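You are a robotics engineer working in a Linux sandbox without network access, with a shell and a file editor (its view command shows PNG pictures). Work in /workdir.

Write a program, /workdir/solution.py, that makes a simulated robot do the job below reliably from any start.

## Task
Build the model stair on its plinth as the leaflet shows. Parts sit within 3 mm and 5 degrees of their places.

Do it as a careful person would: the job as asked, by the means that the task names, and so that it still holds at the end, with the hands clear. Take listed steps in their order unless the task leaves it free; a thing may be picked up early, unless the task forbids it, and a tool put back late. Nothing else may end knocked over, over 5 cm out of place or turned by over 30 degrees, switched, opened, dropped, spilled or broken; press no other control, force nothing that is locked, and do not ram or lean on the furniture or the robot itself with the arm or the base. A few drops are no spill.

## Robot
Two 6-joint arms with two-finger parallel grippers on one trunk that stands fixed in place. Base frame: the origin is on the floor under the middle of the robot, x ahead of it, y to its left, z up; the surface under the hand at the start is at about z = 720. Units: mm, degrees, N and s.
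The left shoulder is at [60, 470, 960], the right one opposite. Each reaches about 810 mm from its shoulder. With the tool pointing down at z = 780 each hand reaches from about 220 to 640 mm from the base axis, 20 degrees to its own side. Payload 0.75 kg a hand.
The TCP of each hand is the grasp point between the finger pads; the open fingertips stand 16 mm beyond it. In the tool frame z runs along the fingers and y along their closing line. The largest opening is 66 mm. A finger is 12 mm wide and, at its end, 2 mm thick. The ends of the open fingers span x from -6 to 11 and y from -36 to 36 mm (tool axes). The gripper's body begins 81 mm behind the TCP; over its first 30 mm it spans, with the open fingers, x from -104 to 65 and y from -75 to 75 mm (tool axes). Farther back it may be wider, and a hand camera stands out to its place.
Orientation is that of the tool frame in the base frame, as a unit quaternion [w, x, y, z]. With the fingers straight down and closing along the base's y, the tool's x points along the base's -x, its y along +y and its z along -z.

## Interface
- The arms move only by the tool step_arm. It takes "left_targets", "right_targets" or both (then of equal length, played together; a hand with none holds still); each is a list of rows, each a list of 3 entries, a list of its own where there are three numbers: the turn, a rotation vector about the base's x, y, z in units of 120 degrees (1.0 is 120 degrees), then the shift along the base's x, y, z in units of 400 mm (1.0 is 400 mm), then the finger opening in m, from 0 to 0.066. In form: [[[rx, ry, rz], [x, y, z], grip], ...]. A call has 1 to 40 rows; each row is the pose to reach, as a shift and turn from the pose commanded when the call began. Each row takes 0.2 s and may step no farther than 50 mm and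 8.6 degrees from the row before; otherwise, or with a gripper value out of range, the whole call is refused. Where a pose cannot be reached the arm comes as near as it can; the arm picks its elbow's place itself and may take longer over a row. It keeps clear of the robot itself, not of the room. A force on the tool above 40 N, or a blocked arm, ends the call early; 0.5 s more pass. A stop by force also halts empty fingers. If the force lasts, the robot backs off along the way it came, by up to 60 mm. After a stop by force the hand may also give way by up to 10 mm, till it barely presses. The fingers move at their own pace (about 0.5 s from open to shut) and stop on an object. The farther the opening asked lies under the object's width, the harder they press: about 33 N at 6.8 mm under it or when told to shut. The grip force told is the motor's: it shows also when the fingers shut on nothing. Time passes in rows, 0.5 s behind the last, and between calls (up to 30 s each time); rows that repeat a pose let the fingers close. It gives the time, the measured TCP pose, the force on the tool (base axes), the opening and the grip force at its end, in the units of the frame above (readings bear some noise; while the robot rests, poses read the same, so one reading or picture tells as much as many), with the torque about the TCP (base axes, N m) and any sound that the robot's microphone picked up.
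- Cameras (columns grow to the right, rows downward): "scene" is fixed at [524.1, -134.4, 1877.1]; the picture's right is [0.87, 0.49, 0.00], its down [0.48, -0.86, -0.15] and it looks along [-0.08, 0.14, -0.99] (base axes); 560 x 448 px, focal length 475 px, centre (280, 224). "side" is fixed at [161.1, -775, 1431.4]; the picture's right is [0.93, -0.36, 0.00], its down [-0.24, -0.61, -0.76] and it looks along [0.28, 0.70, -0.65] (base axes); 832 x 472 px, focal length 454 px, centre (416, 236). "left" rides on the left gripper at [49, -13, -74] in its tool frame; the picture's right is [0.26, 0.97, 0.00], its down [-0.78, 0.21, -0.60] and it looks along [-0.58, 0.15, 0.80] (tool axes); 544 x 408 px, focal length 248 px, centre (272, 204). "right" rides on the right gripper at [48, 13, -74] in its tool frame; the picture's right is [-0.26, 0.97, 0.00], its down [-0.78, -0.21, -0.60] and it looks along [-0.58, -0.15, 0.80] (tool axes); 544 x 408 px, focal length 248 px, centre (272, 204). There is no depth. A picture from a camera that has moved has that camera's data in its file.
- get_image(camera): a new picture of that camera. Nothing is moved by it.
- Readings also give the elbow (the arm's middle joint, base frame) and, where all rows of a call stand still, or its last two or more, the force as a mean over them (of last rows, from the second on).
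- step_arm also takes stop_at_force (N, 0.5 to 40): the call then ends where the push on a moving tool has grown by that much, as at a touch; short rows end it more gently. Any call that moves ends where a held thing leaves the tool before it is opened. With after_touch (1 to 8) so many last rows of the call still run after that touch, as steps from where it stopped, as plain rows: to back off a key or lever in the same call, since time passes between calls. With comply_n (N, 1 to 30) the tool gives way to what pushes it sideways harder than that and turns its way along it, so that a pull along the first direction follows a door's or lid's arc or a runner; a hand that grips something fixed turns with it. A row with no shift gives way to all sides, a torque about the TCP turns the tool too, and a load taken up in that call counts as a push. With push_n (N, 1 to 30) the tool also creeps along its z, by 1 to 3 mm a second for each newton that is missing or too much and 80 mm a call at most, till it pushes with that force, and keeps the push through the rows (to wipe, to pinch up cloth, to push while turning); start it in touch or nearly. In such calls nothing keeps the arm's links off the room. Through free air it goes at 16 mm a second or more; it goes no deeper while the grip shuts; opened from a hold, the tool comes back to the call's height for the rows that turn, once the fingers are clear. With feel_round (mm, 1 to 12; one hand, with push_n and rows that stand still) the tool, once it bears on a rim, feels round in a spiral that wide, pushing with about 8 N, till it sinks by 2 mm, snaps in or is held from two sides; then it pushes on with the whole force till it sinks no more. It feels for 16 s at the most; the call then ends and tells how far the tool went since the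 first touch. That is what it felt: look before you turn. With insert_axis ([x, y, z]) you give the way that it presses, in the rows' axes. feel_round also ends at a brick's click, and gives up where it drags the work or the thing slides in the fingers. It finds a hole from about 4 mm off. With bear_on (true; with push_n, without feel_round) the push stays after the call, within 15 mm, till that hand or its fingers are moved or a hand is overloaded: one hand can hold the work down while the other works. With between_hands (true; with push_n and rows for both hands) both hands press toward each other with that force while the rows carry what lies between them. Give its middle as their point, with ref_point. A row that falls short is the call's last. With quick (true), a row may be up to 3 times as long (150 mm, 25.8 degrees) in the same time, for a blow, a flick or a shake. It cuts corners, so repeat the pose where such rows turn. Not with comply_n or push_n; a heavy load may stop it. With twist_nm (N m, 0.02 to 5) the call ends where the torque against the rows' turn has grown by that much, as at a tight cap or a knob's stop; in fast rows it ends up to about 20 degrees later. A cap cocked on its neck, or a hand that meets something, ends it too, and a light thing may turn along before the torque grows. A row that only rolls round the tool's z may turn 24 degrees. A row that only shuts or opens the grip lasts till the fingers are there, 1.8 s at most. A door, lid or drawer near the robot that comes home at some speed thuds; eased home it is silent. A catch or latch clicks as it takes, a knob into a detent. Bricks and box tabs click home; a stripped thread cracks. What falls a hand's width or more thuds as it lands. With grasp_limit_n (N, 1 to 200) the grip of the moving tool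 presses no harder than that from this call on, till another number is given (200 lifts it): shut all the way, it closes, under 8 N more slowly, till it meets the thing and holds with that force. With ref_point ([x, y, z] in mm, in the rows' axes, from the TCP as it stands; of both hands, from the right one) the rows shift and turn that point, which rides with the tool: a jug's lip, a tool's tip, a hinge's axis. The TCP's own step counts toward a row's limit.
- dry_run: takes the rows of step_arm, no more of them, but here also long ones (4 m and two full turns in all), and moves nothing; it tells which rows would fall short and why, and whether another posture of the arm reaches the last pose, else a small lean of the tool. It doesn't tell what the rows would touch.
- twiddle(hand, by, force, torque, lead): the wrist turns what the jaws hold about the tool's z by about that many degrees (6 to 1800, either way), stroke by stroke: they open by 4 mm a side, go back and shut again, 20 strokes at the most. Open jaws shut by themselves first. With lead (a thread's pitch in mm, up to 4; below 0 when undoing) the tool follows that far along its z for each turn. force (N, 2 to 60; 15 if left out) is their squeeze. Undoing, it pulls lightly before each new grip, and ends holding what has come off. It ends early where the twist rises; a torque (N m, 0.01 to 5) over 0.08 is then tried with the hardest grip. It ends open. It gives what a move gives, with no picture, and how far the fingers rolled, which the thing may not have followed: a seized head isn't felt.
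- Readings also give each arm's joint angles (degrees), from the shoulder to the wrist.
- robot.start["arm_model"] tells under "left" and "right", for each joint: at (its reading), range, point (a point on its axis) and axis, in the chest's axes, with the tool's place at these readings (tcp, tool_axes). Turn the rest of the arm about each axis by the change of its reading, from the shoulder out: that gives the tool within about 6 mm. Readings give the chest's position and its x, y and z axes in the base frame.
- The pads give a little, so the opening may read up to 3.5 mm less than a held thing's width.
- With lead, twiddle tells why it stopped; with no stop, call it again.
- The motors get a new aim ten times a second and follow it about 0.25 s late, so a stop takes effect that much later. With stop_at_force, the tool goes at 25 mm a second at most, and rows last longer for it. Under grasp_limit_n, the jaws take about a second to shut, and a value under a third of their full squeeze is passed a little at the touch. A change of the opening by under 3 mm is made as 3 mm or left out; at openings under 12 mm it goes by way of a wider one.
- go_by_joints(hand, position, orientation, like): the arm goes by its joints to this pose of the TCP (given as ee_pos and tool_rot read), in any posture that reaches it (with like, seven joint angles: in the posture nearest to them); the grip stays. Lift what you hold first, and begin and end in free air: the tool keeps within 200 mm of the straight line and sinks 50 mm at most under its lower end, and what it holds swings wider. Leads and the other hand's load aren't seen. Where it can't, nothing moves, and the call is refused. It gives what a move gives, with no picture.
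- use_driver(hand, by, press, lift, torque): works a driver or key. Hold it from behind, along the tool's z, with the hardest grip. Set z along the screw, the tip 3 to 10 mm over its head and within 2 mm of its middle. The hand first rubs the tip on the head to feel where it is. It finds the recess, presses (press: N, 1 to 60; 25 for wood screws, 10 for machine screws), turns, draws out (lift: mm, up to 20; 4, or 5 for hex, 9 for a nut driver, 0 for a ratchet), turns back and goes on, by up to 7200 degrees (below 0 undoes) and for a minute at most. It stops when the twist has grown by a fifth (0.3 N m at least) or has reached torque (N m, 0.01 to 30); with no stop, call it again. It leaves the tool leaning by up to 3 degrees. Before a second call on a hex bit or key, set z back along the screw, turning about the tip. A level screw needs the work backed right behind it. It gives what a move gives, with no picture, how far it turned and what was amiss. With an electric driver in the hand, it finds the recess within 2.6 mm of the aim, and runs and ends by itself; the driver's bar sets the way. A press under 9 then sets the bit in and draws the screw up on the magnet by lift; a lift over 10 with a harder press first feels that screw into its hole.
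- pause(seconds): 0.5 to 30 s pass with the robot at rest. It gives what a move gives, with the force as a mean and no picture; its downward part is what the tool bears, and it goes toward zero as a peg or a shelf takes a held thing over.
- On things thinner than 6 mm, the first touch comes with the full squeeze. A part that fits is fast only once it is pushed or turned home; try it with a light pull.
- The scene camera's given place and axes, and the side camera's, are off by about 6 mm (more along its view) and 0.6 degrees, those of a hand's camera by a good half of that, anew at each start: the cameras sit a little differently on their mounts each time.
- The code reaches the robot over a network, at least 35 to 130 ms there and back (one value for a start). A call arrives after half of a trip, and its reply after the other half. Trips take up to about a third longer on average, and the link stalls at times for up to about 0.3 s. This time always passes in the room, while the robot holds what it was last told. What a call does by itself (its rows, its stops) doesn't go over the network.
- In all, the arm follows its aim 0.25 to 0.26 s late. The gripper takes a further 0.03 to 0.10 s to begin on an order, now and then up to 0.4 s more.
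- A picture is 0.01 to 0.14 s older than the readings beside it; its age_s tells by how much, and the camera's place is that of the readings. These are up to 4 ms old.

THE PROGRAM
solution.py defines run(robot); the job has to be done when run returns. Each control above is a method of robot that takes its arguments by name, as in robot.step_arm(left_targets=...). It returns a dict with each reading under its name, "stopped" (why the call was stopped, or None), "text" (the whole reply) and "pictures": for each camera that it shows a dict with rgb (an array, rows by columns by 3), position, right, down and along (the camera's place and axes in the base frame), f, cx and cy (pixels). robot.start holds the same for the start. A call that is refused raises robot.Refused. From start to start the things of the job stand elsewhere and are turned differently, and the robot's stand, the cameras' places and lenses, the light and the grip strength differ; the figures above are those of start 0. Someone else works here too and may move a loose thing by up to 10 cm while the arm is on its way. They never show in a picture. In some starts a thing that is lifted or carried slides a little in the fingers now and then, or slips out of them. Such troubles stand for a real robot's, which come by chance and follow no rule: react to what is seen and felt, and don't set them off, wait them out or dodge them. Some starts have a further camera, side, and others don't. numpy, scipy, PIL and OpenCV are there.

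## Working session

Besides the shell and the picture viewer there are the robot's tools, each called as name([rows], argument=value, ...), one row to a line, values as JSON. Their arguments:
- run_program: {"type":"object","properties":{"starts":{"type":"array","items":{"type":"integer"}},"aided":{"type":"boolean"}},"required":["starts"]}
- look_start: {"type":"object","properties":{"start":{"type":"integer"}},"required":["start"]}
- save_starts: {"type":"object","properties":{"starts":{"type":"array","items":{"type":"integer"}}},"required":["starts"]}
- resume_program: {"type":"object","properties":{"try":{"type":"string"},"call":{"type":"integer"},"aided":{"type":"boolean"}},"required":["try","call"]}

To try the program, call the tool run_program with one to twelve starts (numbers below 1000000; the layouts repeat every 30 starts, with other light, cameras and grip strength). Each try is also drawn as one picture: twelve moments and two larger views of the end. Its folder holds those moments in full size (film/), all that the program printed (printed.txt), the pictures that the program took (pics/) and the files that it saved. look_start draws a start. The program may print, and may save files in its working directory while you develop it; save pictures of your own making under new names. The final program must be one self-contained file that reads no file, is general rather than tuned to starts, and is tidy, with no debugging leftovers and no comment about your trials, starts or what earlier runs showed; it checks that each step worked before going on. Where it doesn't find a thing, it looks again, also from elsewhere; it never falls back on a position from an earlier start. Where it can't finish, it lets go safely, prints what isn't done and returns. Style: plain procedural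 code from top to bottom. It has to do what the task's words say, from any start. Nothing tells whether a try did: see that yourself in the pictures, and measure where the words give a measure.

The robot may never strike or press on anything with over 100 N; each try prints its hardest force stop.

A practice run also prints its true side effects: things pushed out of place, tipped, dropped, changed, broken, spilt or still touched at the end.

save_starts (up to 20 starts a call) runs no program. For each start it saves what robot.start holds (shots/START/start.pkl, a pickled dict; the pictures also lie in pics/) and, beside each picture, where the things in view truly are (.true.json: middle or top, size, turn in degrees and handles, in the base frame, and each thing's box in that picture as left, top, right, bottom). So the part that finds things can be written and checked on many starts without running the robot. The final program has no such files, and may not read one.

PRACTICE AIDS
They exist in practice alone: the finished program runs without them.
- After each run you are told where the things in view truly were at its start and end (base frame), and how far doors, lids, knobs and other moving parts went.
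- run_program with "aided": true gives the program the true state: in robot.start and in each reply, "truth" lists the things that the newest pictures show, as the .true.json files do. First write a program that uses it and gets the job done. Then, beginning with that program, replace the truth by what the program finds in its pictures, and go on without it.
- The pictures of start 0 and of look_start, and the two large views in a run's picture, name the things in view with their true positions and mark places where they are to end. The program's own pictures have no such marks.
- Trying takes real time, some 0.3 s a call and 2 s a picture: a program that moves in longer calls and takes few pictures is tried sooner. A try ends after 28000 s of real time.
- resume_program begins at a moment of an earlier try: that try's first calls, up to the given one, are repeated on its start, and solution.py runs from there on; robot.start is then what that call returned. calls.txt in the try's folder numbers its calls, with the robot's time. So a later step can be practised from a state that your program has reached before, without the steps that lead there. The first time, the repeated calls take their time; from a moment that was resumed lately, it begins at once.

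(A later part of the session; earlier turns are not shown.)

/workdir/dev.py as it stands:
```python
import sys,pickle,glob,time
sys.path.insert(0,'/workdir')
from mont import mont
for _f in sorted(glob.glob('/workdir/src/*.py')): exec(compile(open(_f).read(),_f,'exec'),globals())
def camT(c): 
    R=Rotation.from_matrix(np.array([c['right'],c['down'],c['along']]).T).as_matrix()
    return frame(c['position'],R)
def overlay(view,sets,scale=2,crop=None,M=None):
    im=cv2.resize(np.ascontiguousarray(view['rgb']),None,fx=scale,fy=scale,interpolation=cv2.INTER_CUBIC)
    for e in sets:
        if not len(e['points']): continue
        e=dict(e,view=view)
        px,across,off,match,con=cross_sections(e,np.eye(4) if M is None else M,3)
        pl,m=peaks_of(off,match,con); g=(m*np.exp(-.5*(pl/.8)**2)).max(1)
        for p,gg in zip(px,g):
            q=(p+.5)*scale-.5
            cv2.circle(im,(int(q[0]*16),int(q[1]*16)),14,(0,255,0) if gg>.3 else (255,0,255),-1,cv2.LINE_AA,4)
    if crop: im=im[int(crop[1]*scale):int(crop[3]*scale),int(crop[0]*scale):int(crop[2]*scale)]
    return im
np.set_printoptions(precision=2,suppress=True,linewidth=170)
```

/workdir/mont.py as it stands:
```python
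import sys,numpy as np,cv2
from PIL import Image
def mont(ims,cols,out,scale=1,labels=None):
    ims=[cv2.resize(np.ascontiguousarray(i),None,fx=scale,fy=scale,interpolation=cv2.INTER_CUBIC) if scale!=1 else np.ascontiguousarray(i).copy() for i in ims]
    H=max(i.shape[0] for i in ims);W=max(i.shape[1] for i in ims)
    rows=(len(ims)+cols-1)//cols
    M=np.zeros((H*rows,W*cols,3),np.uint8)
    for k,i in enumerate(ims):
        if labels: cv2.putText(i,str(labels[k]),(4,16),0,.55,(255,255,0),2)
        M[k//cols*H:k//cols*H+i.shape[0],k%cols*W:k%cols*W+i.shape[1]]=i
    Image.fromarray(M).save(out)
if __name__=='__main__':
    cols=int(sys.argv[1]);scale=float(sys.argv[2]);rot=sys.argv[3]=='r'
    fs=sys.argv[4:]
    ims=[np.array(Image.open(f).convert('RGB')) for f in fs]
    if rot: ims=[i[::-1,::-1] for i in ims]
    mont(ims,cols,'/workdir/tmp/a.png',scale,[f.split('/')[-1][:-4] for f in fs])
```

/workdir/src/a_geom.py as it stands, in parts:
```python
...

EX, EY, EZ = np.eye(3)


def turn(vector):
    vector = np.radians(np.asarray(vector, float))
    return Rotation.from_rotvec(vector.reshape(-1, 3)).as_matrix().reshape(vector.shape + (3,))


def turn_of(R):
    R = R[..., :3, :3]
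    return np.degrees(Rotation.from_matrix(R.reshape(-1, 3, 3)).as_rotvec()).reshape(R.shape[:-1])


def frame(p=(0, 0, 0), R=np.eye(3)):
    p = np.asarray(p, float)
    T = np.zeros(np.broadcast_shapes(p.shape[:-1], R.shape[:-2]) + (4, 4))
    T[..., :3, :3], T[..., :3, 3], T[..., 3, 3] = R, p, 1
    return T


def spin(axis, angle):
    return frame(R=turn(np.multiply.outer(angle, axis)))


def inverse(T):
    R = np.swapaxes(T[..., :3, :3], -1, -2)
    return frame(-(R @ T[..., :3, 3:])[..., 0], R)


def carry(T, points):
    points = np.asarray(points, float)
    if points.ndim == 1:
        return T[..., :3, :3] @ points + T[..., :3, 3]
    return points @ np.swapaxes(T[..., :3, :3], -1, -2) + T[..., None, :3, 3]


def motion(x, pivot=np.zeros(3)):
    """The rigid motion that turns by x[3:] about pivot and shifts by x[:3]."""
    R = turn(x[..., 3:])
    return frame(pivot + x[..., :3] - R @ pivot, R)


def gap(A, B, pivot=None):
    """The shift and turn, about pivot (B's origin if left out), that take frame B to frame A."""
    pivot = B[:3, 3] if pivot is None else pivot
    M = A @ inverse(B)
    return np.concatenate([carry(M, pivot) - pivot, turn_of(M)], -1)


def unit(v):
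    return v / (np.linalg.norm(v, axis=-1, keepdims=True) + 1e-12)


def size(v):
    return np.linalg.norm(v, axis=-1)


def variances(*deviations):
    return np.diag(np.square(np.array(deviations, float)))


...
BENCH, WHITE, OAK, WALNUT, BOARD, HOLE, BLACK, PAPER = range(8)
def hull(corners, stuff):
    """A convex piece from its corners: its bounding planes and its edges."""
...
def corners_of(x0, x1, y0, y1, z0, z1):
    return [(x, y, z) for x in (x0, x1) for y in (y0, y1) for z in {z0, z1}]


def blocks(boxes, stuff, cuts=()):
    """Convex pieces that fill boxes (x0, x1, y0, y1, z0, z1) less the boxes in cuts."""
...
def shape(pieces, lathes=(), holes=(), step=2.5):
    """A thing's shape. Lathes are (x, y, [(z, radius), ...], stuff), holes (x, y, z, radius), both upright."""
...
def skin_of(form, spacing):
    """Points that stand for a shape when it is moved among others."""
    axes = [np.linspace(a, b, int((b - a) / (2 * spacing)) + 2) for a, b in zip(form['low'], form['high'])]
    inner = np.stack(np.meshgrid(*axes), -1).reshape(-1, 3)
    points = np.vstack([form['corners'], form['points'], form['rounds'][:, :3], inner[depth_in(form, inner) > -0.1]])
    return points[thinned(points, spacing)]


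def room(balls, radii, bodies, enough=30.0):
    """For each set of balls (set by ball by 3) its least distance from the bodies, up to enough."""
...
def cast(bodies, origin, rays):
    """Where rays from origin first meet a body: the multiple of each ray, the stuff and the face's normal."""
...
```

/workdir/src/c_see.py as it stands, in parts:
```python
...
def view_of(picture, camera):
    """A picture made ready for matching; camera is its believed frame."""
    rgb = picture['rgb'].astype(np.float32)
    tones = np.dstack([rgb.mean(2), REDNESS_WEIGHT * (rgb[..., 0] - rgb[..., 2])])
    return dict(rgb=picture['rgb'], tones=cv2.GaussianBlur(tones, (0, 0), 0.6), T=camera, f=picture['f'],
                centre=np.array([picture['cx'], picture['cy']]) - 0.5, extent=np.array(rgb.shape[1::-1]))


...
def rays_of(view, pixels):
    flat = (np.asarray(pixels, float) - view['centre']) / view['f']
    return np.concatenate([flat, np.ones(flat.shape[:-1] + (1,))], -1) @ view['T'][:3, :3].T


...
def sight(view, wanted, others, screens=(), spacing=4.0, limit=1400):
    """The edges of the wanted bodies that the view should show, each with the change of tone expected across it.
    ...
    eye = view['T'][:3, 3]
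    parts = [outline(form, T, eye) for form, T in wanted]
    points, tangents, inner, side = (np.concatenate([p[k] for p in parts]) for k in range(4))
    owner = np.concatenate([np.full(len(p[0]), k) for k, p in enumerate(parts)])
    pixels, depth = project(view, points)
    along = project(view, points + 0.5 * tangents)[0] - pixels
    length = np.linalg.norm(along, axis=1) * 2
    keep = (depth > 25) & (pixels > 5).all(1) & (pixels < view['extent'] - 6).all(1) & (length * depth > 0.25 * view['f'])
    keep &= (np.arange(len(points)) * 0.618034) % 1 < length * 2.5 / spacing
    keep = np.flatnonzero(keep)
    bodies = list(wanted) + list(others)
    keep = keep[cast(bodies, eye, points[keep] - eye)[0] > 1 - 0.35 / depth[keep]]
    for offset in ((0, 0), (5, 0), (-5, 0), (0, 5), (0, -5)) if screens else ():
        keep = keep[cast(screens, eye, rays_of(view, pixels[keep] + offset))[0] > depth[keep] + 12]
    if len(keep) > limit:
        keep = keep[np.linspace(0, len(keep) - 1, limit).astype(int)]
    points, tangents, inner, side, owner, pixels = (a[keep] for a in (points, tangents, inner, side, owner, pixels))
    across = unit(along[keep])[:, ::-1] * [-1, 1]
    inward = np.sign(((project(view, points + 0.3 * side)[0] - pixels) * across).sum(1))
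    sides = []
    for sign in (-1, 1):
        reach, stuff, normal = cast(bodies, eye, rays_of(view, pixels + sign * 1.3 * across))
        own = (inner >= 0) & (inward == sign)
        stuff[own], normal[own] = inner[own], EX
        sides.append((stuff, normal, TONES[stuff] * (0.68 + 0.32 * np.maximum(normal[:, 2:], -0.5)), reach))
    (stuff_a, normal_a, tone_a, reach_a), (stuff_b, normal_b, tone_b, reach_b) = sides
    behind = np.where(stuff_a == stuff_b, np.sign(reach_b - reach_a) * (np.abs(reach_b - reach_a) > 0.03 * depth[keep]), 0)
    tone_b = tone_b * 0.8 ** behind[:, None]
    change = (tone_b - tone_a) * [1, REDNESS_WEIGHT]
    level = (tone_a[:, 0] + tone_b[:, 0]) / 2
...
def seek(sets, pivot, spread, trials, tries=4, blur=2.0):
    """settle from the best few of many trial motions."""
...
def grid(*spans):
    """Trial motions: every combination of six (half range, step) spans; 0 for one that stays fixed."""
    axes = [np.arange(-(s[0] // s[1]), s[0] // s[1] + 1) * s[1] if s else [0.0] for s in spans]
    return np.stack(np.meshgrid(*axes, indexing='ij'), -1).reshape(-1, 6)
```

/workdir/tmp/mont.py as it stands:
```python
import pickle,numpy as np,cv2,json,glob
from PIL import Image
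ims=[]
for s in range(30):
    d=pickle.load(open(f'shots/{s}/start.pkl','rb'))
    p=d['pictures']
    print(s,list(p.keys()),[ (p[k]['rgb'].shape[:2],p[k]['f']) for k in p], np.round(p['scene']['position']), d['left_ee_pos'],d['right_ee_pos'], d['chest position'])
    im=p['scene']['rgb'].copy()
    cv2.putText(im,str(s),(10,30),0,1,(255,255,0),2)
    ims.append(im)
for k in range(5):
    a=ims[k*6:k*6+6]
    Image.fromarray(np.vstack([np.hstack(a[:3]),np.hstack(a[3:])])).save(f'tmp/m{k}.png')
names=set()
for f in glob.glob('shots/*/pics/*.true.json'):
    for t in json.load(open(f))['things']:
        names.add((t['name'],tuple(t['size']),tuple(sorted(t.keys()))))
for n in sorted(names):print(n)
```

View /workdir/tmp/a.png

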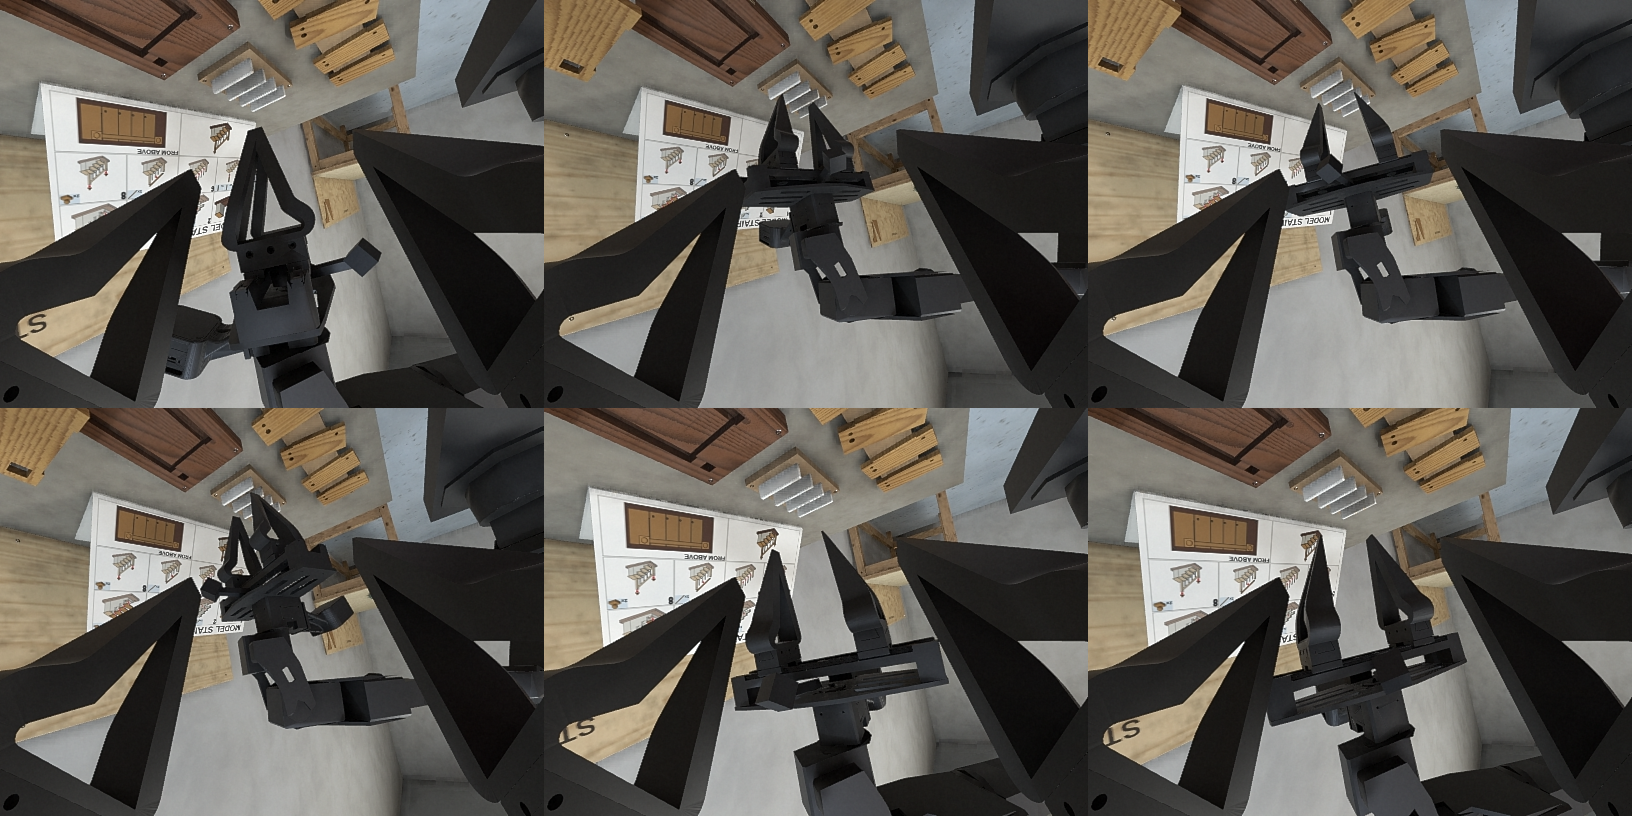

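```bash
cd /workdir; python3 - <<'E'
import re
s=open('src/a_geom.py').read()
s=s.replace('''    vector = np.radians(np.asarray(vector, float))
    return Rotation.from_rotvec(vector.reshape(-1, 3)).as_matrix().reshape(vector.shape + (3,))
''','''    K = (np.radians(vector) @ CROSS).reshape(np.shape(vector) + (3,))
    angle = np.radians(size(vector))[..., None, None] + 1e-12
    return np.eye(3) + np.sin(angle) / angle * K + 2 * (np.sin(angle / 2) / angle) ** 2 * (K @ K)
''').replace('''EX, EY, EZ = np.eye(3)
''','''EX, EY, EZ = np.eye(3)
CROSS = np.cross(np.eye(3), np.eye(3)[:, None]).reshape(3, 9)
''')
open('src/a_geom.py','w').write(s)
s=open('src/c_see.py').read()
s=s.replace('''    keep &= (np.arange(len(points)) * 0.618034) % 1 < length * 2.5 / spacing
''','''    steps = np.array([form['step'] for form, _ in wanted])[owner]
    keep &= (np.arange(len(points)) * 0.618034) % 1 < length * steps / spacing
''').replace('''cast(bodies, eye, rays_of(view, pixels + sign * 1.3 * across))''','''cast(bodies + list(screens), eye, rays_of(view, pixels + sign * 1.3 * across))''')
open('src/c_see.py','w').write(s)
E
cat > src/d_arm.py <<'E'
# ---------------------------------------------------------------- the arms
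# Joint angles are waist, shoulder, elbow and three of the wrist, each counted about +z or +y of its link.

SHOULDERS = dict(left=(60, 470, 960), right=(60, -470, 960))
LOWEST, HIGHEST = np.array([-150, -70, 24, -166, 10, -166]), np.array([150, 66, 170, 166, 112, 166])
PLAY = np.array([0.15, 0.9, 0.45, 0.08, 0.08, 0.05])
WIDEST = 66


def links_of(q):
    """The frames of upper arm, forearm and tool, seen from the shoulder."""
    waist, shoulder, elbow, roll, pitch, twist = np.moveaxis(q, -1, 0)
    upper = spin(EZ, waist) @ spin(EY, shoulder)
    fore = upper @ frame((60, 0, 300)) @ spin(EY, elbow)
    return upper, fore, fore @ frame(300 * EZ) @ spin(EZ, roll) @ spin(EY, pitch) @ spin(EZ, twist) @ frame(199.7 * EZ)


def joints_of(T):
    """The joint angles for tool frames seen from the shoulder; what is out of reach gives a straight elbow."""
    x, y, z = np.moveaxis(carry(T, -199.7 * EZ), -1, 0)
    upper, crook = np.hypot(60, 300), np.arctan2(60, 300)
    bend = np.arccos(np.clip((x * x + y * y + z * z - upper ** 2 - 300 ** 2) / (600 * upper), -1, 1))
    lean = np.arctan2(np.hypot(x, y), z) - np.arctan2(300 * np.sin(bend), upper + 300 * np.cos(bend))
    waist = np.arctan2(y, x)
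    R = (spin(EY, -np.degrees(lean + bend)) @ spin(EZ, -np.degrees(waist)) @ T)[..., :3, :3]
    return np.degrees(np.stack([waist, lean - crook, bend + crook, np.arctan2(R[..., 1, 2], R[..., 0, 2]),
                                np.arccos(np.clip(R[..., 2, 2], -1, 1)), np.arctan2(R[..., 2, 1], -R[..., 2, 0])], -1))


def leeway(q):
    return np.minimum(q - LOWEST, HIGHEST - q).min(-1)


def tool_at(arm, q, errors=None):
    """Where the tool truly is at joint readings q.

    The errors are six joint offsets and the shifts and turns of the shoulder, of the tool, and of the tool just here."""
    e = arm['errors'] if errors is None else errors
    return arm['base'] @ motion(e[..., 6:12]) @ links_of(q + e[..., :6])[2] @ motion(e[..., 12:18] + e[..., 18:])


def joints_for(arm, T):
    e = arm['errors']
    return joints_of(inverse(arm['base'] @ motion(e[6:12])) @ T @ inverse(motion(e[12:18] + e[18:]))) - e[:6]


def tool(arm):
    return tool_at(arm, arm['q'])


def finger_shape(side, whole):
    tip, heel = corners_of(-1.6, 8.5, 0, 1.9, 16, 16), corners_of(-19.5, 18.1, 5.1, 24.1, -33.3, -33.3)
    knuckle = corners_of(-26, 30.5, 6, 27, -52, -42) + corners_of(-21, 22, 8.5, 28, -57, -57)
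    pieces = [tip + heel, heel + knuckle, corners_of(-20.6, 20.3, 8.5, 27.5, -81, -57)]
    return shape([hull(np.multiply(p, (1, side, 1)), BLACK) for p in pieces[:3 if whole else 1]], step=3 if whole else 1.5)


def palm_shape(side):
    return shape(blocks([(-23, 26, -75, 75, -112, -81), (-36, 36, -60, 60, -114, -107), (-40, 25, -28, 28, -215, -112),
                         (45, 66, 13 * side - 12, 13 * side + 12, -92, -70), (-112, -62, -23, 23, -137, -93),
                         (-70, -36, -15, 15, -150, -115)], BLACK), step=8)


FINGERS = {side: finger_shape(side, True) for side in (1, -1)}
BLADES = {side: finger_shape(side, False) for side in (1, -1)}
PALMS = dict(left=palm_shape(-1), right=palm_shape(1))
UPPER_ARM = shape(blocks([(-30, 30, -36, 36, -30, 330), (30, 90, -36, 36, 265, 335)], BLACK), step=20)
FOREARM = shape(blocks([(-32, 32, -36, 36, -30, 325)], BLACK), step=20)
FINGER_SKIN = skin_of(FINGERS[1], 6)
PALM_SKINS = {name: skin_of(form, 14) for name, form in PALMS.items()}
UPPER_SKIN, FORE_SKIN = skin_of(UPPER_ARM, 35), skin_of(FOREARM, 30)


def finger_points(opening):
    """Points on both fingers in the tool frame, for one opening or for each of several."""
    one = FINGER_SKIN + np.multiply.outer(opening, EY / 2)[..., None, :]
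    return np.concatenate([one, one * (1, -1, 1)], -2)


def hand_bodies(name, T, opening):
    return [(FINGERS[side], T @ frame(side * opening / 2 * EY)) for side in (1, -1)] + [(PALMS[name], T)]


def limbs_at(arm, q):
    upper, fore, _ = links_of(q + arm['errors'][:6])
    base = arm['base'] @ motion(arm['errors'][6:12])
    return base @ upper, base @ fore


def arm_bodies(arm):
    upper, fore = limbs_at(arm, arm['q'])
    return hand_bodies(arm['name'], tool(arm), arm['width']) + [(UPPER_ARM, upper), (FOREARM, fore)]


def read_tool(reading, name):
    w, x, y, z = reading[name + '_tool_rot']
    return frame(np.subtract(reading[name + '_ee_pos'], SHOULDERS[name]), Rotation.from_quat([x, y, z, w]).as_matrix())


def camera_of(picture):
    axes = np.array([picture['right'], picture['down'], picture['along']]).T
    return frame(picture['position'], Rotation.from_matrix(axes).as_matrix())


def new_arm(start, name, base):
    """All that is known of an arm; base is the robot's base frame as seen from the bench."""
    T = read_tool(start, name)
    mount = inverse(frame(SHOULDERS[name]) @ T) @ camera_of(start['pictures'][name])
    q = joints_of(T)
    return dict(name=name, base=base @ frame(SHOULDERS[name]), q=q, aim=q, looked=q, width=start[name + '_width'],
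                opening=WIDEST, held=None, read_mount=mount, mount=mount, errors=np.zeros(24),
                doubt=variances(1.2, 1, 1, 3, 3, 3, 12, 12, 8, 0.4, 0.4, 0.6, *[1] * 3, *[0.3] * 3, *[0.4] * 3, *[0.08] * 3),
                lead=np.c_[np.zeros(6), PLAY], lead_doubt=np.array([variances(0.7, 0.25 * play) for play in PLAY]))


def take_readings(world, reply):
    for name, arm in world['arms'].items():
        arm.update(q=joints_of(read_tool(reply, name)), width=reply[name + '_width'])
    return reply


def send(world, arm, aims, pace=1.0, **options):
    """Leads an arm's aim through joint angles, in rows of a length that goes with pace."""
    rows, begin = [], links_of(arm['aim'])[2]
    for a, b in zip([arm['aim']] + list(aims), aims):
        way = links_of(np.linspace(a, b, 25))[2]
        shift, twist = size(np.diff(way[:, :3, 3], axis=0)), size(turn_of(way[1:] @ inverse(way[:-1])))
        count = int(24 * max(shift.max() / 46, twist.max() / 8, np.abs(b - a).max() / 24 / 12) / pace) + 1
        rows += list(np.linspace(a, b, count + 1)[1:])
    while rows:
        batch, rows = np.array(rows[:40]), rows[40:]
        steps = gap(links_of(batch)[2], begin)
        targets = [[list(step[3:] / 120), list(step[:3] / 400), arm['opening'] / 1000] for step in steps]
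        reply = take_readings(world, world['robot'].step_arm(**{arm['name'] + '_targets': targets}, **options))
        arm['aim'], begin = batch[-1], links_of(batch[-1])[2]
        if reply['stopped']:
            arm['aim'] = arm['q'] + arm['lead'][:, 0]
            arm['lead_doubt'][:, 0, 0] += 0.3
            return False
    return True


def drive(world, arm, path, pace=1.0, learn=True):
    """Takes the joints through path. Each is led by its sag and by the play of its friction, and let go at the end."""
    start, (sag, play) = arm['q'], arm['lead'].T
    aims, heading = [], np.zeros(6)
    for a, b in zip([start] + list(path), path):
        turned = np.where(np.abs(b - a) > 0.012, np.sign(b - a), heading)
        if (turned != heading).any():
            aims.append(a + sag + play * turned)
        heading = turned
        aims.append(b + sag + play * heading)
    if not send(world, arm, aims + [aims[-1]] * 2 + [path[-1] + sag], pace):
        return False
    miss, moved = path[-1] - arm['q'], np.abs(arm['q'] - start) > 0.03
    arm['lead_doubt'][:, 0, 0] += (0.02 * np.abs(path[-1] - start).max()) ** 2
    for j in np.flatnonzero(heading * learn * (moved | (np.abs(miss) > 0.06))):
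        slope, doubt = np.array([1, heading[j]]), arm['lead_doubt'][j]
        gain = doubt @ slope / (slope @ doubt @ slope + (0.06 if j < 3 else 0.2) ** 2)
        arm['lead'][j] += gain * np.clip(miss[j], -1.5, 1.5)
        arm['lead_doubt'][j] = doubt - np.outer(gain, slope @ doubt) + variances(0.03, 0.03 * PLAY[j])
    return True


def glide(world, arm, *poses, pace=0.3, learn=True):
    """Moves the tool in straight lines through poses."""
    way = [tool(arm)]
    for T in poses:
        step, begin = gap(T, way[-1]), way[-1]
        count = int(max(size(step[:3]) / 20, size(step[3:]) / 4)) + 1
        way += list(motion(np.outer(np.arange(1, count + 1) / count, step), begin[:3, 3]) @ begin)
    path = joints_for(arm, np.array(way[1:]))
    if leeway(path).min() < -6 or np.abs(np.diff(np.vstack([arm['q'], path]), axis=0)).max() > 40:
        return False
    return drive(world, arm, path, pace, learn)


def set_fingers(world, arm, opening):
    arm['opening'] = min(opening, WIDEST)
    send(world, arm, [arm['aim']] * 3)
E
cat > tmp/t.py <<'E'
import sys;sys.path.insert(0,'/workdir')
from dev import *
print(np.abs(turn([10,20,30.])-Rotation.from_rotvec(np.radians([10,20,30])).as_matrix()).max())
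s=pickle.load(open('shots/0/start.pkl','rb'))
for n in ('left','right'):
    a=new_arm(s,n,np.eye(4));print(a['q'],s[n+'_joint angles'],gap(links_of(a['q'])[2],read_tool(s,n)))
print(len(FINGER_SKIN),len(PALM_SKINS['left']),len(UPPER_SKIN),len(FORE_SKIN))
ims=[]
for k in range(0,30,2):
    s=pickle.load(open(f'shots/{k}/start.pkl','rb'))
    for n in ('left','right'):
        a=new_arm(s,n,np.eye(4)); v=view_of(s['pictures'][n],a['mount'])
        B=[(BLADES[sd],frame(sd*33*EY)) for sd in (1,-1)]
        piv=a['mount'][:3,3]
        e=sight(v,B,[]);e={k_:(x[e['sure']] if k_!='view' else x) for k_,x in e.items()}
        t=time.time();x,cov,m=seek([e],piv,variances(4,4,4,.4,.4,.4),grid((9,1.5),(9,1.5),(9,1.5),0,0,0))
        print(k,n,x,np.sqrt(np.diag(cov)),len(m),m.mean().round(2),round(time.time()-t,2))
        if k<6: ims.append(overlay(v,[e],1,M=motion(x,piv)))
mont(ims,3,'tmp/a.png')
E
OMP_NUM_THREADS=1 python3 tmp/t.py
```

```text
1.1257661469699087e-13
[-51.47  14.06  84.03   0.05  82.89 -51.36] [51.4, 14.2, 0.0, 83.9, 0.0, 82.9, 51.2] [-0.  0.  0. -0. -0. -0.]
[51.9  15.61 77.59 -0.07 87.63 51.67] [51.9, 15.8, 0.0, 77.4, 0.0, 87.8, 51.7] [-0. -0.  0.  0. -0.  0.]
194 242 76 87
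0 left [-2.16  2.75  4.11 -0.15  0.02  0.57] [0.27 0.53 0.32 0.25 0.25 0.2 ] 237 0.56 0.12
0 right [-0.48  0.45  1.73 -0.37  0.01  0.31] [0.26 0.53 0.31 0.25 0.24 0.19] 241 0.53 0.11
2 left [ 3.89  0.41 -5.25  0.22 -0.3   0.02] [0.24 0.49 0.28 0.23 0.22 0.17] 237 0.53 0.11
2 right [ 4.95  1.82  0.88  0.17  0.05 -0.31] [0.24 0.49 0.28 0.24 0.22 0.16] 242 0.56 0.1
4 left [-0.34  0.24  5.87 -0.08  0.15  0.3 ] [0.26 0.53 0.32 0.25 0.24 0.19] 238 0.59 0.11
4 right [-3.1  -1.55  3.1   0.01 -0.02 -0.01] [0.27 0.54 0.3  0.25 0.24 0.2 ] 239 0.56 0.11
6 left [-2.56  1.11  5.27  0.1   0.23 -0.04] [0.27 0.54 0.33 0.26 0.25 0.2 ] 238 0.56 0.11
6 right [ 0.93 -1.37  6.4  -0.12  0.28  0.09] [0.26 0.54 0.32 0.26 0.24 0.18] 237 0.54 0.11
8 left [ 3.21 -0.12  2.94 -0.03  0.1  -0.04] [0.24 0.5  0.27 0.24 0.23 0.17] 238 0.59 0.1
8 right [ 3.79  0.28 -2.63 -0.09 -0.18  0.01] [0.24 0.5  0.28 0.23 0.22 0.17] 241 0.5 0.11
10 left [-1.61  2.01  2.37 -0.1   0.02  0.28] [0.27 0.53 0.3  0.24 0.24 0.2 ] 239 0.55 0.11
10 right [ 1.12  1.1  -1.65 -0.27 -0.14  0.3 ] [0.25 0.51 0.29 0.23 0.23 0.18] 238 0.5 0.11
12 left [-0.59  1.26  1.13  0.01 -0.11  0.21] [0.26 0.52 0.3  0.25 0.23 0.19] 236 0.58 0.1
12 right [-3.44 -1.94 -0.09  0.2   0.02 -0.22] [0.26 0.53 0.29 0.23 0.24 0.2 ] 242 0.52 0.11
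14 left [-2.71  0.67  1.37  0.06 -0.03  0.03] [0.27 0.54 0.33 0.25 0.25 0.2 ] 241 0.56 0.11
14 right [-5.06 -3.5   5.25  0.02 -0.1  -0.06] [0.29 0.56 0.34 0.26 0.25 0.21] 238 0.54 0.11
16 left [-1.75 -0.2   2.54  0.2  -0.27 -0.01] [0.27 0.54 0.34 0.26 0.25 0.2 ] 235 0.54 0.11
16 right [ 1.27  0.57 -1.65 -0.08 -0.08 -0.26] [0.25 0.51 0.29 0.23 0.23 0.18] 241 0.57 0.11
18 left [-0.25 -0.34  7.36  0.03 -0.08  0.02] [0.27 0.55 0.35 0.27 0.24 0.19] 238 0.57 0.11
18 right [ 3.53 -0.15 -1.2  -0.12 -0.01 -0.19] [0.25 0.51 0.31 0.24 0.23 0.17] 238 0.55 0.11
20 left [ 4.89 -1.58 -4.01  0.19 -0.06 -0.12] [0.23 0.47 0.28 0.23 0.22 0.16] 236 0.52 0.11
20 right [-2.68 -0.3   2.55 -0.14 -0.01 -0.17] [0.27 0.54 0.31 0.25 0.24 0.2 ] 241 0.57 0.11
22 left [-0.57  2.01 -4.49 -0.31 -0.1   0.58] [0.25 0.5  0.27 0.22 0.23 0.19] 238 0.56 0.11
22 right [-2.3  -3.38  4.65  0.03  0.04 -0.05] [0.28 0.55 0.35 0.26 0.25 0.2 ] 238 0.58 0.1
24 left [-0.1   0.21 -3.16  0.21 -0.14 -0.1 ] [0.25 0.5  0.29 0.23 0.24 0.19] 236 0.54 0.12
24 right [-2.62 -1.43  1.75 -0.24  0.02  0.33] [0.27 0.54 0.29 0.24 0.24 0.2 ] 241 0.57 0.12
26 left [-7.79  4.36  4.24  0.08 -0.01  0.11] [0.3  0.57 0.36 0.26 0.26 0.23] 237 0.56 0.12
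26 right [-6.18 -2.29  8.95 -0.03  0.09 -0.18] [0.29 0.55 0.37 0.27 0.26 0.21] 231 0.55 0.12
28 left [0.88 0.75 0.53 0.03 0.06 0.1 ] [0.26 0.51 0.34 0.25 0.24 0.18] 238 0.51 0.13
28 right [-7.54 -5.79  6.81 -0.03 -0.15 -0.09] [0.3  0.55 0.38 0.26 0.26 0.22] 233 0.56 0.13
```

View /workdir/tmp/a.png

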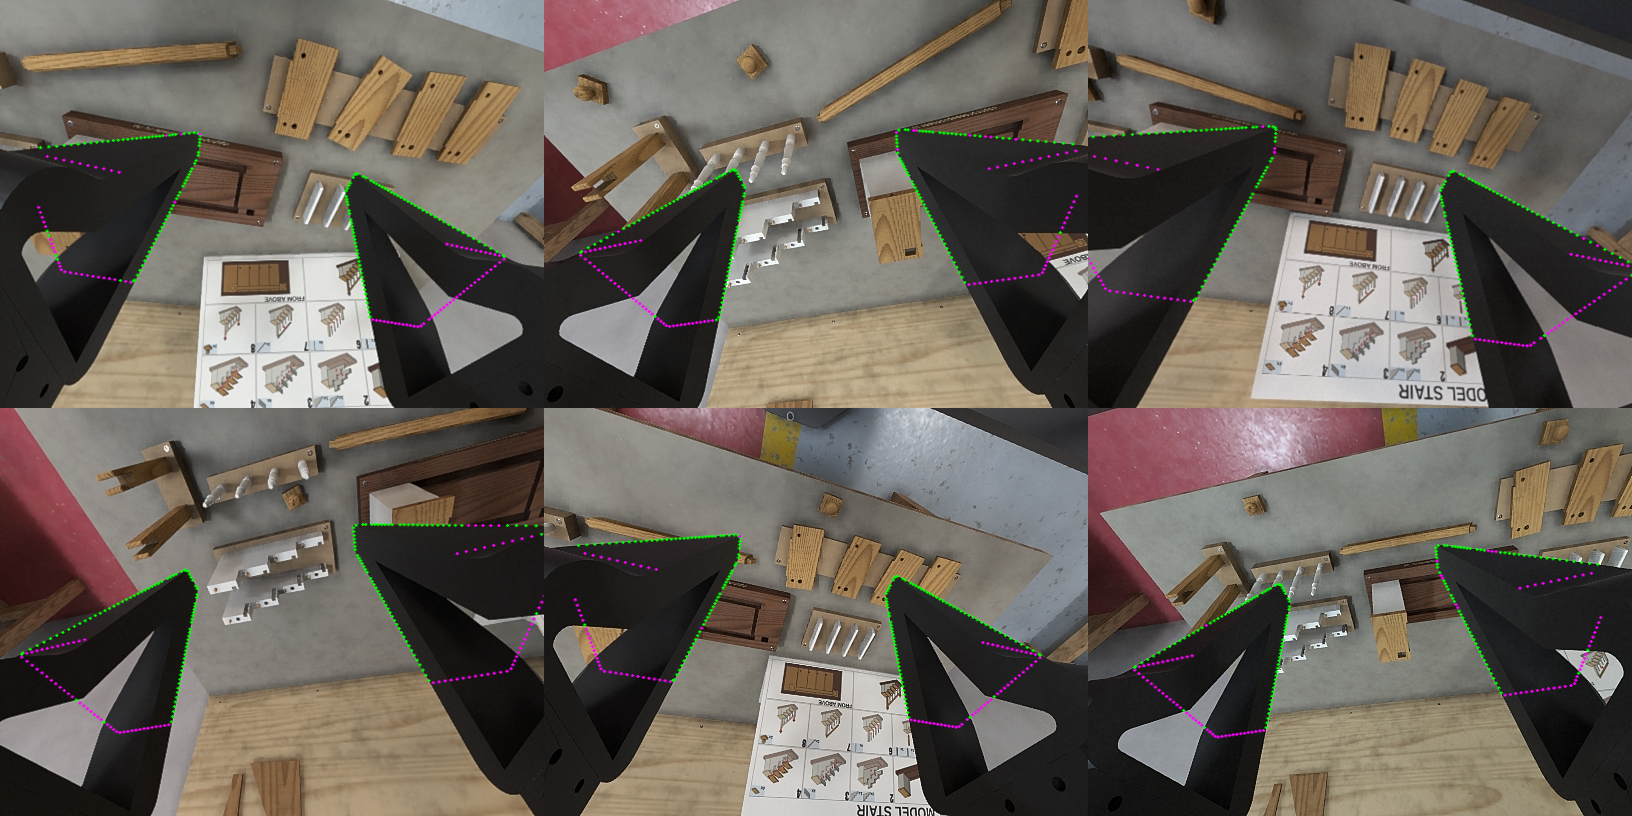

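```bash
cd /workdir; cat > solution.py <<'E'
import sys;sys.path.insert(0,'/workdir')
from dev import *
def run(robot):
    f=open('log.txt','w')
    def P(*a): print(*a,file=f,flush=True)
    arms={n:new_arm(robot.start,n,np.eye(4)) for n in ('left','right')}
    w=dict(robot=robot,arms=arms);L,R=arms['left'],arms['right']
    def pose(p,z,y):
        z=unit(np.array(z,float));y=unit(np.array(y,float)-z*np.dot(y,z));return frame(p,np.array([np.cross(y,z),y,z]).T)
    def go(a,T):
        q=joints_for(a,T);t=time.time();ok=drive(w,a,[q],.8);P(a['name'],'go',ok,q,'err',gap(tool(a),T),'sag',a['lead'][:,0],'play',a['lead'][:,1])
    def gl(a,T):
        ok=glide(w,a,T);P(a['name'],'glide',ok,T[:3,3],'err',gap(tool(a),T),'dq',a['q']-joints_for(a,T),'sag',a['lead'][:3,0],'play',a['lead'][:3,1],'room',room(carry(tool(a),np.vstack([finger_points(a['width']),PALM_SKINS[a['name']]]))[None],0,arm_bodies(R if a is L else L),80))
    pics=[]
    go(L,pose((380,90,950),(0.2,-1,-.4),(1,0,0)))
    go(R,pose((380,-90,950),(0.2,1,-.4),(0,0,1)))
    set_fingers(w,L,30);set_fingers(w,R,50)
    gl(L,pose((380,20,950),(0.2,-1,-.4),(1,0,0)))
    for y in (-60,-45,-35,-28,-22,-16,-10,-5,0):
        gl(R,pose((380,y,950),(0.2,1,-.4),(0,0,1)))
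        if y in(-22,-10,0): pics.append(robot.get_image(camera='left')['pictures']['left']['rgb'])
    o=robot.dry_run(right_targets=[[[0,0,0],[0,k*.02,0],.05] for k in range(1,6)]);P(o['text'])
    gl(R,pose((380,-90,950),(0.2,1,-.4),(0,0,1)))
    rng=np.random.default_rng(0)
    T=tool(R)
    for k in range(14):
        gl(R,frame(rng.normal(0,1.2 if k<7 else .4,3))@T)
    mont(pics,3,'/workdir/tmp/a.png')
E
```

```text
(no output)
```

run_program(starts=[0])

```text
start 0: the program ran to its end; ended at 62 s after 33 calls; force stops 0; side effects: none; picture: runs/013_start0/film.png
truly, at the start (base frame, mm): plain string middle [515.0, -260.0, 790.0], turned -90.0 degrees; bored string middle [575.0, -260.0, 790.0], turned -90.0 degrees; riser middle [515.0, 372.0, 739.0], turned -90.0 degrees; tread middle [340.0, 444.0, 732.0], turned -86.0 degrees; spindle middle [405.0, -185.0, 786.0], turned -90.0 degrees; riser middle [515.0, 334.0, 739.0], turned -90.0 degrees; tread middle [345.0, 366.0, 732.0], turned -84.0 degrees; spindle middle [405.0, -225.0, 786.0], turned -90.0 degrees; riser middle [515.0, 296.0, 739.0], turned -90.0 degrees; tread middle [350.0, 278.0, 732.0], turned -103.0 degrees; spindle middle [405.0, -265.0, 786.0], turned -90.0 degrees; riser middle [515.0, 258.0, 739.0], turned -90.0 degrees; tread middle [352.0, 190.0, 732.0], turned -90.0 degrees; spindle middle [405.0, -305.0, 786.0], turned -90.0 degrees; handrail middle [357.0, -18.0, 728.0], turned -74.0 degrees; short newel post middle [357.0, -380.0, 804.0], turned -90.0 degrees
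truly, at the end (base frame, mm): plain string middle [515.0, -260.0, 790.0], turned -90.0 degrees; bored string middle [575.0, -260.0, 790.0], turned -90.0 degrees; riser middle [515.0, 372.0, 739.0], turned -90.0 degrees; tread middle [340.0, 444.0, 732.0], turned -86.0 degrees; spindle middle [405.0, -185.0, 786.0], turned -90.0 degrees; riser middle [515.0, 334.0, 739.0], turned -90.0 degrees; tread middle [345.0, 366.0, 732.0], turned -84.0 degrees; spindle middle [405.0, -225.0, 786.0], turned -90.0 degrees; riser middle [515.0, 296.0, 739.0], turned -90.0 degrees; tread middle [350.0, 278.0, 732.0], turned -103.0 degrees; spindle middle [405.0, -265.0, 786.0], turned -90.0 degrees; riser middle [515.0, 258.0, 739.0], turned -90.0 degrees; tread middle [352.0, 190.0, 732.0], turned -90.0 degrees; spindle middle [405.0, -305.0, 786.0], turned -90.0 degrees; handrail middle [357.0, -18.0, 728.0], turned -74.0 degrees; short newel post middle [357.0, -380.0, 804.0], turned -90.0 degrees
```

```bash
cd /workdir; cat runs/013_start0/log.txt | cut -c1-260
```

```text
left go True [ -34.89   14.6   120.44 -108.64   42.85  138.19] err [-0.    2.1  -7.8   0.82  1.64 -0.9 ] sag [-0.68 -1.04  0.57 -1.5  -0.83  1.5 ] play [0.15 0.9  0.45 0.08 0.08 0.05]
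right go True [ 34.89  14.6  120.44 108.64  42.85 -44.01] err [-2.5  -1.5  -1.5  -0.14  0.75 -0.56] sag [-0.18  0.37 -0.77 -0.54  0.38 -0.27] play [0.15 0.9  0.45 0.08 0.08 0.05]
left glide True [380.  20. 950.] err [-3.6  -0.3  -1.2   0.34 -0.12 -0.84] dq [-0.13 -0.07  0.16  0.94  0.28 -0.28] sag [-0.56 -0.98  0.46] play [0.14 0.9  0.49] room [70]
right glide True [380. -60. 950.] err [ 1.    1.5  -3.7  -0.1   0.22  0.2 ] dq [-0.01  0.78 -0.45 -0.07  0.22 -0.03] sag [-0.18 -0.03 -0.51] play [0.15 0.54 0.28] room [39]
right glide True [380. -45. 950.] err [-0.6  -0.5  -1.5  -0.09  0.32 -0.14] dq [ 0.03  0.04  0.2   0.17 -0.05  0.07] sag [-0.2  -0.05 -0.6 ] play [0.15 0.53 0.32] room [32]
right glide True [380. -35. 950.] err [-0.6   0.1   1.4   0.   -0.42 -0.09] dq [ 0.16 -0.28  0.19  0.42 -0.26 -0.58] sag [-0.28  0.07 -0.69] play [0.15 0.58 0.33] room [27]
right glide True [380. -28. 950.] err [-0.9   0.3  -0.8   0.03 -0.08  0.01] dq [ 0.13  0.04  0.17  0.48  0.01 -0.52] sag [-0.34  0.05 -0.76] play [0.14 0.57 0.34] room [20]
right glide True [380. -22. 950.] err [ 0.9  -1.1  -1.1   0.21  0.04 -0.18] dq [-0.17  0.13  0.21  0.67  0.27 -0.65] sag [-0.26  0.   -0.86] play [0.15 0.55 0.36] room [17]
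right glide True [380. -16. 950.] err [-0.3   0.2   0.2   0.04  0.02  0.07] dq [ 0.01 -0.   -0.01 -0.04  0.07  0.04] sag [-0.27  0.   -0.85] play [0.15 0.55 0.36] room [15]
right glide True [380. -10. 950.] err [ 1.5  -0.2   0.4   0.03 -0.17 -0.06] dq [-0.13  0.07 -0.17 -0.07  0.01 -0.06] sag [-0.21 -0.02 -0.78] play [0.15 0.54 0.35] room [11]
right glide True [380.  -5. 950.] err [ 0.3   0.5   0.6   0.02 -0.23  0.04] dq [ 0.03  0.01 -0.12  0.03 -0.06 -0.19] sag [-0.22 -0.02 -0.73] play [0.15 0.54 0.34] room [7]
right glide True [380.   0. 950.] err [ 0.4  -0.8   0.    0.03 -0.17 -0.06] dq [-0.08 -0.06  0.15  0.25  0.04 -0.41] sag [-0.19 -0.01 -0.79] play [0.15 0.55 0.35] room [5]
every row is in reach
right glide True [380. -90. 950.] err [ 2.    0.8   0.4  -0.21  0.01 -0.09] dq [-0.01  0.14 -0.52 -0.53 -0.32  0.63] sag [-0.18 -0.12 -0.34] play [0.15 0.57 0.39] room [61]
right glide True [382.15 -89.36 951.17] err [ 0.45 -0.24  0.03  0.26  0.04 -0.09] dq [-0.09  0.09  0.06  0.39  0.24 -0.3 ] sag [-0.13 -0.16 -0.37] play [0.14 0.58 0.41] room [62]
right glide True [382.13 -89.84 950.83] err [-1.13 -0.16 -0.43  0.03  0.28  0.19] dq [-0.03  0.01  0.08 -0.25  0.23  0.31] sag [-0.13 -0.16 -0.4 ] play [0.14 0.58 0.4 ] room [62]
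right glide True [383.56 -88.06 949.56] err [ 0.24  0.96  1.14  0.15 -0.11 -0.07] dq [ 0.12 -0.03 -0.11  0.24 -0.08 -0.09] sag [-0.19 -0.15 -0.36] play [0.12 0.59 0.37] room [60]
right glide True [380.48 -89.95 950.45] err [-0.28 -0.75 -0.15 -0.17 -0.14  0.03] dq [-0.04 -0.13  0.13 -0.16 -0.1  -0.07] sag [-0.17 -0.11 -0.4 ] play [0.12 0.56 0.35] room [62]
right glide True [379.21 -89.46 948.9 ] err [ 0.09 -0.94  0.5  -0.01 -0.09 -0.06] dq [-0.1  -0.16  0.14 -0.01 -0.   -0.08] sag [-0.13 -0.05 -0.45] play [0.13 0.61 0.33] room [62]
right glide True [381.12 -89.85 950.02] err [-1.82 -0.05 -0.72  0.17  0.14 -0.03] dq [ 0.13 -0.05  0.41  0.61  0.15 -0.45] sag [-0.18 -0.03 -0.62] play [0.14 0.62 0.42] room [61]
right glide True [382.49 -87.95 950.25] err [-0.39  0.15  0.55 -0.05  0.1   0.07] dq [ 0.03 -0.1  -0.05 -0.31 -0.04  0.39] sag [-0.18  0.   -0.6 ] play [0.14 0.64 0.41] room [60]
right glide True [382.55 -89.47 950.54] err [ 0.65 -0.63 -0.44 -0.02 -0.22 -0.29] dq [-0.01 -0.02  0.18  0.53 -0.18 -0.59] sag [-0.18  0.01 -0.67] play [0.14 0.63 0.38] room [62]
right glide True [382.36 -89.16 950.1 ] err [ 0.04  0.26 -0.6   0.    0.03  0.16] dq [-0.03  0.16 -0.11 -0.14  0.15  0.02] sag [-0.17 -0.04 -0.63] play [0.14 0.59 0.36] room [61]
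right glide True [381.63 -89.38 950.49] err [ 0.47 -0.02  0.91  0.23 -0.21 -0.12] dq [-0.01 -0.05  0.07  0.48  0.08 -0.48] sag [-0.16 -0.03 -0.65] play [0.15 0.57 0.35] room [62]
right glide True [381.6  -89.28 950.34] err [-0.1   0.88  0.06 -0.07 -0.09  0.36] dq [ 0.02  0.13 -0.28 -0.49  0.12  0.24] sag [-0.17 -0.07 -0.55] play [0.14 0.54 0.31] room [60]
right glide True [382.22 -89.11 950.54] err [-0.32  0.01 -0.94 -0.14  0.17 -0.03] dq [ 0.05  0.05  0.02 -0.1  -0.11  0.19] sag [-0.17 -0.07 -0.56] play [0.14 0.54 0.3 ] room [61]
right glide True [381.74 -89.25 950.71] err [ 1.16  0.05 -0.21 -0.02 -0.22 -0.29] dq [ 0.04  0.06 -0.02  0.46 -0.25 -0.45] sag [-0.17 -0.09 -0.55] play [0.14 0.55 0.3 ] room [61]
right glide True [382.6  -89.7  951.01] err [-1.    0.2  -1.21 -0.25  0.03 -0.  ] dq [ 0.16 -0.02  0.13  0.01 -0.26 -0.04] sag [-0.24 -0.08 -0.6 ] play [0.16 0.55 0.33] room [61]
```

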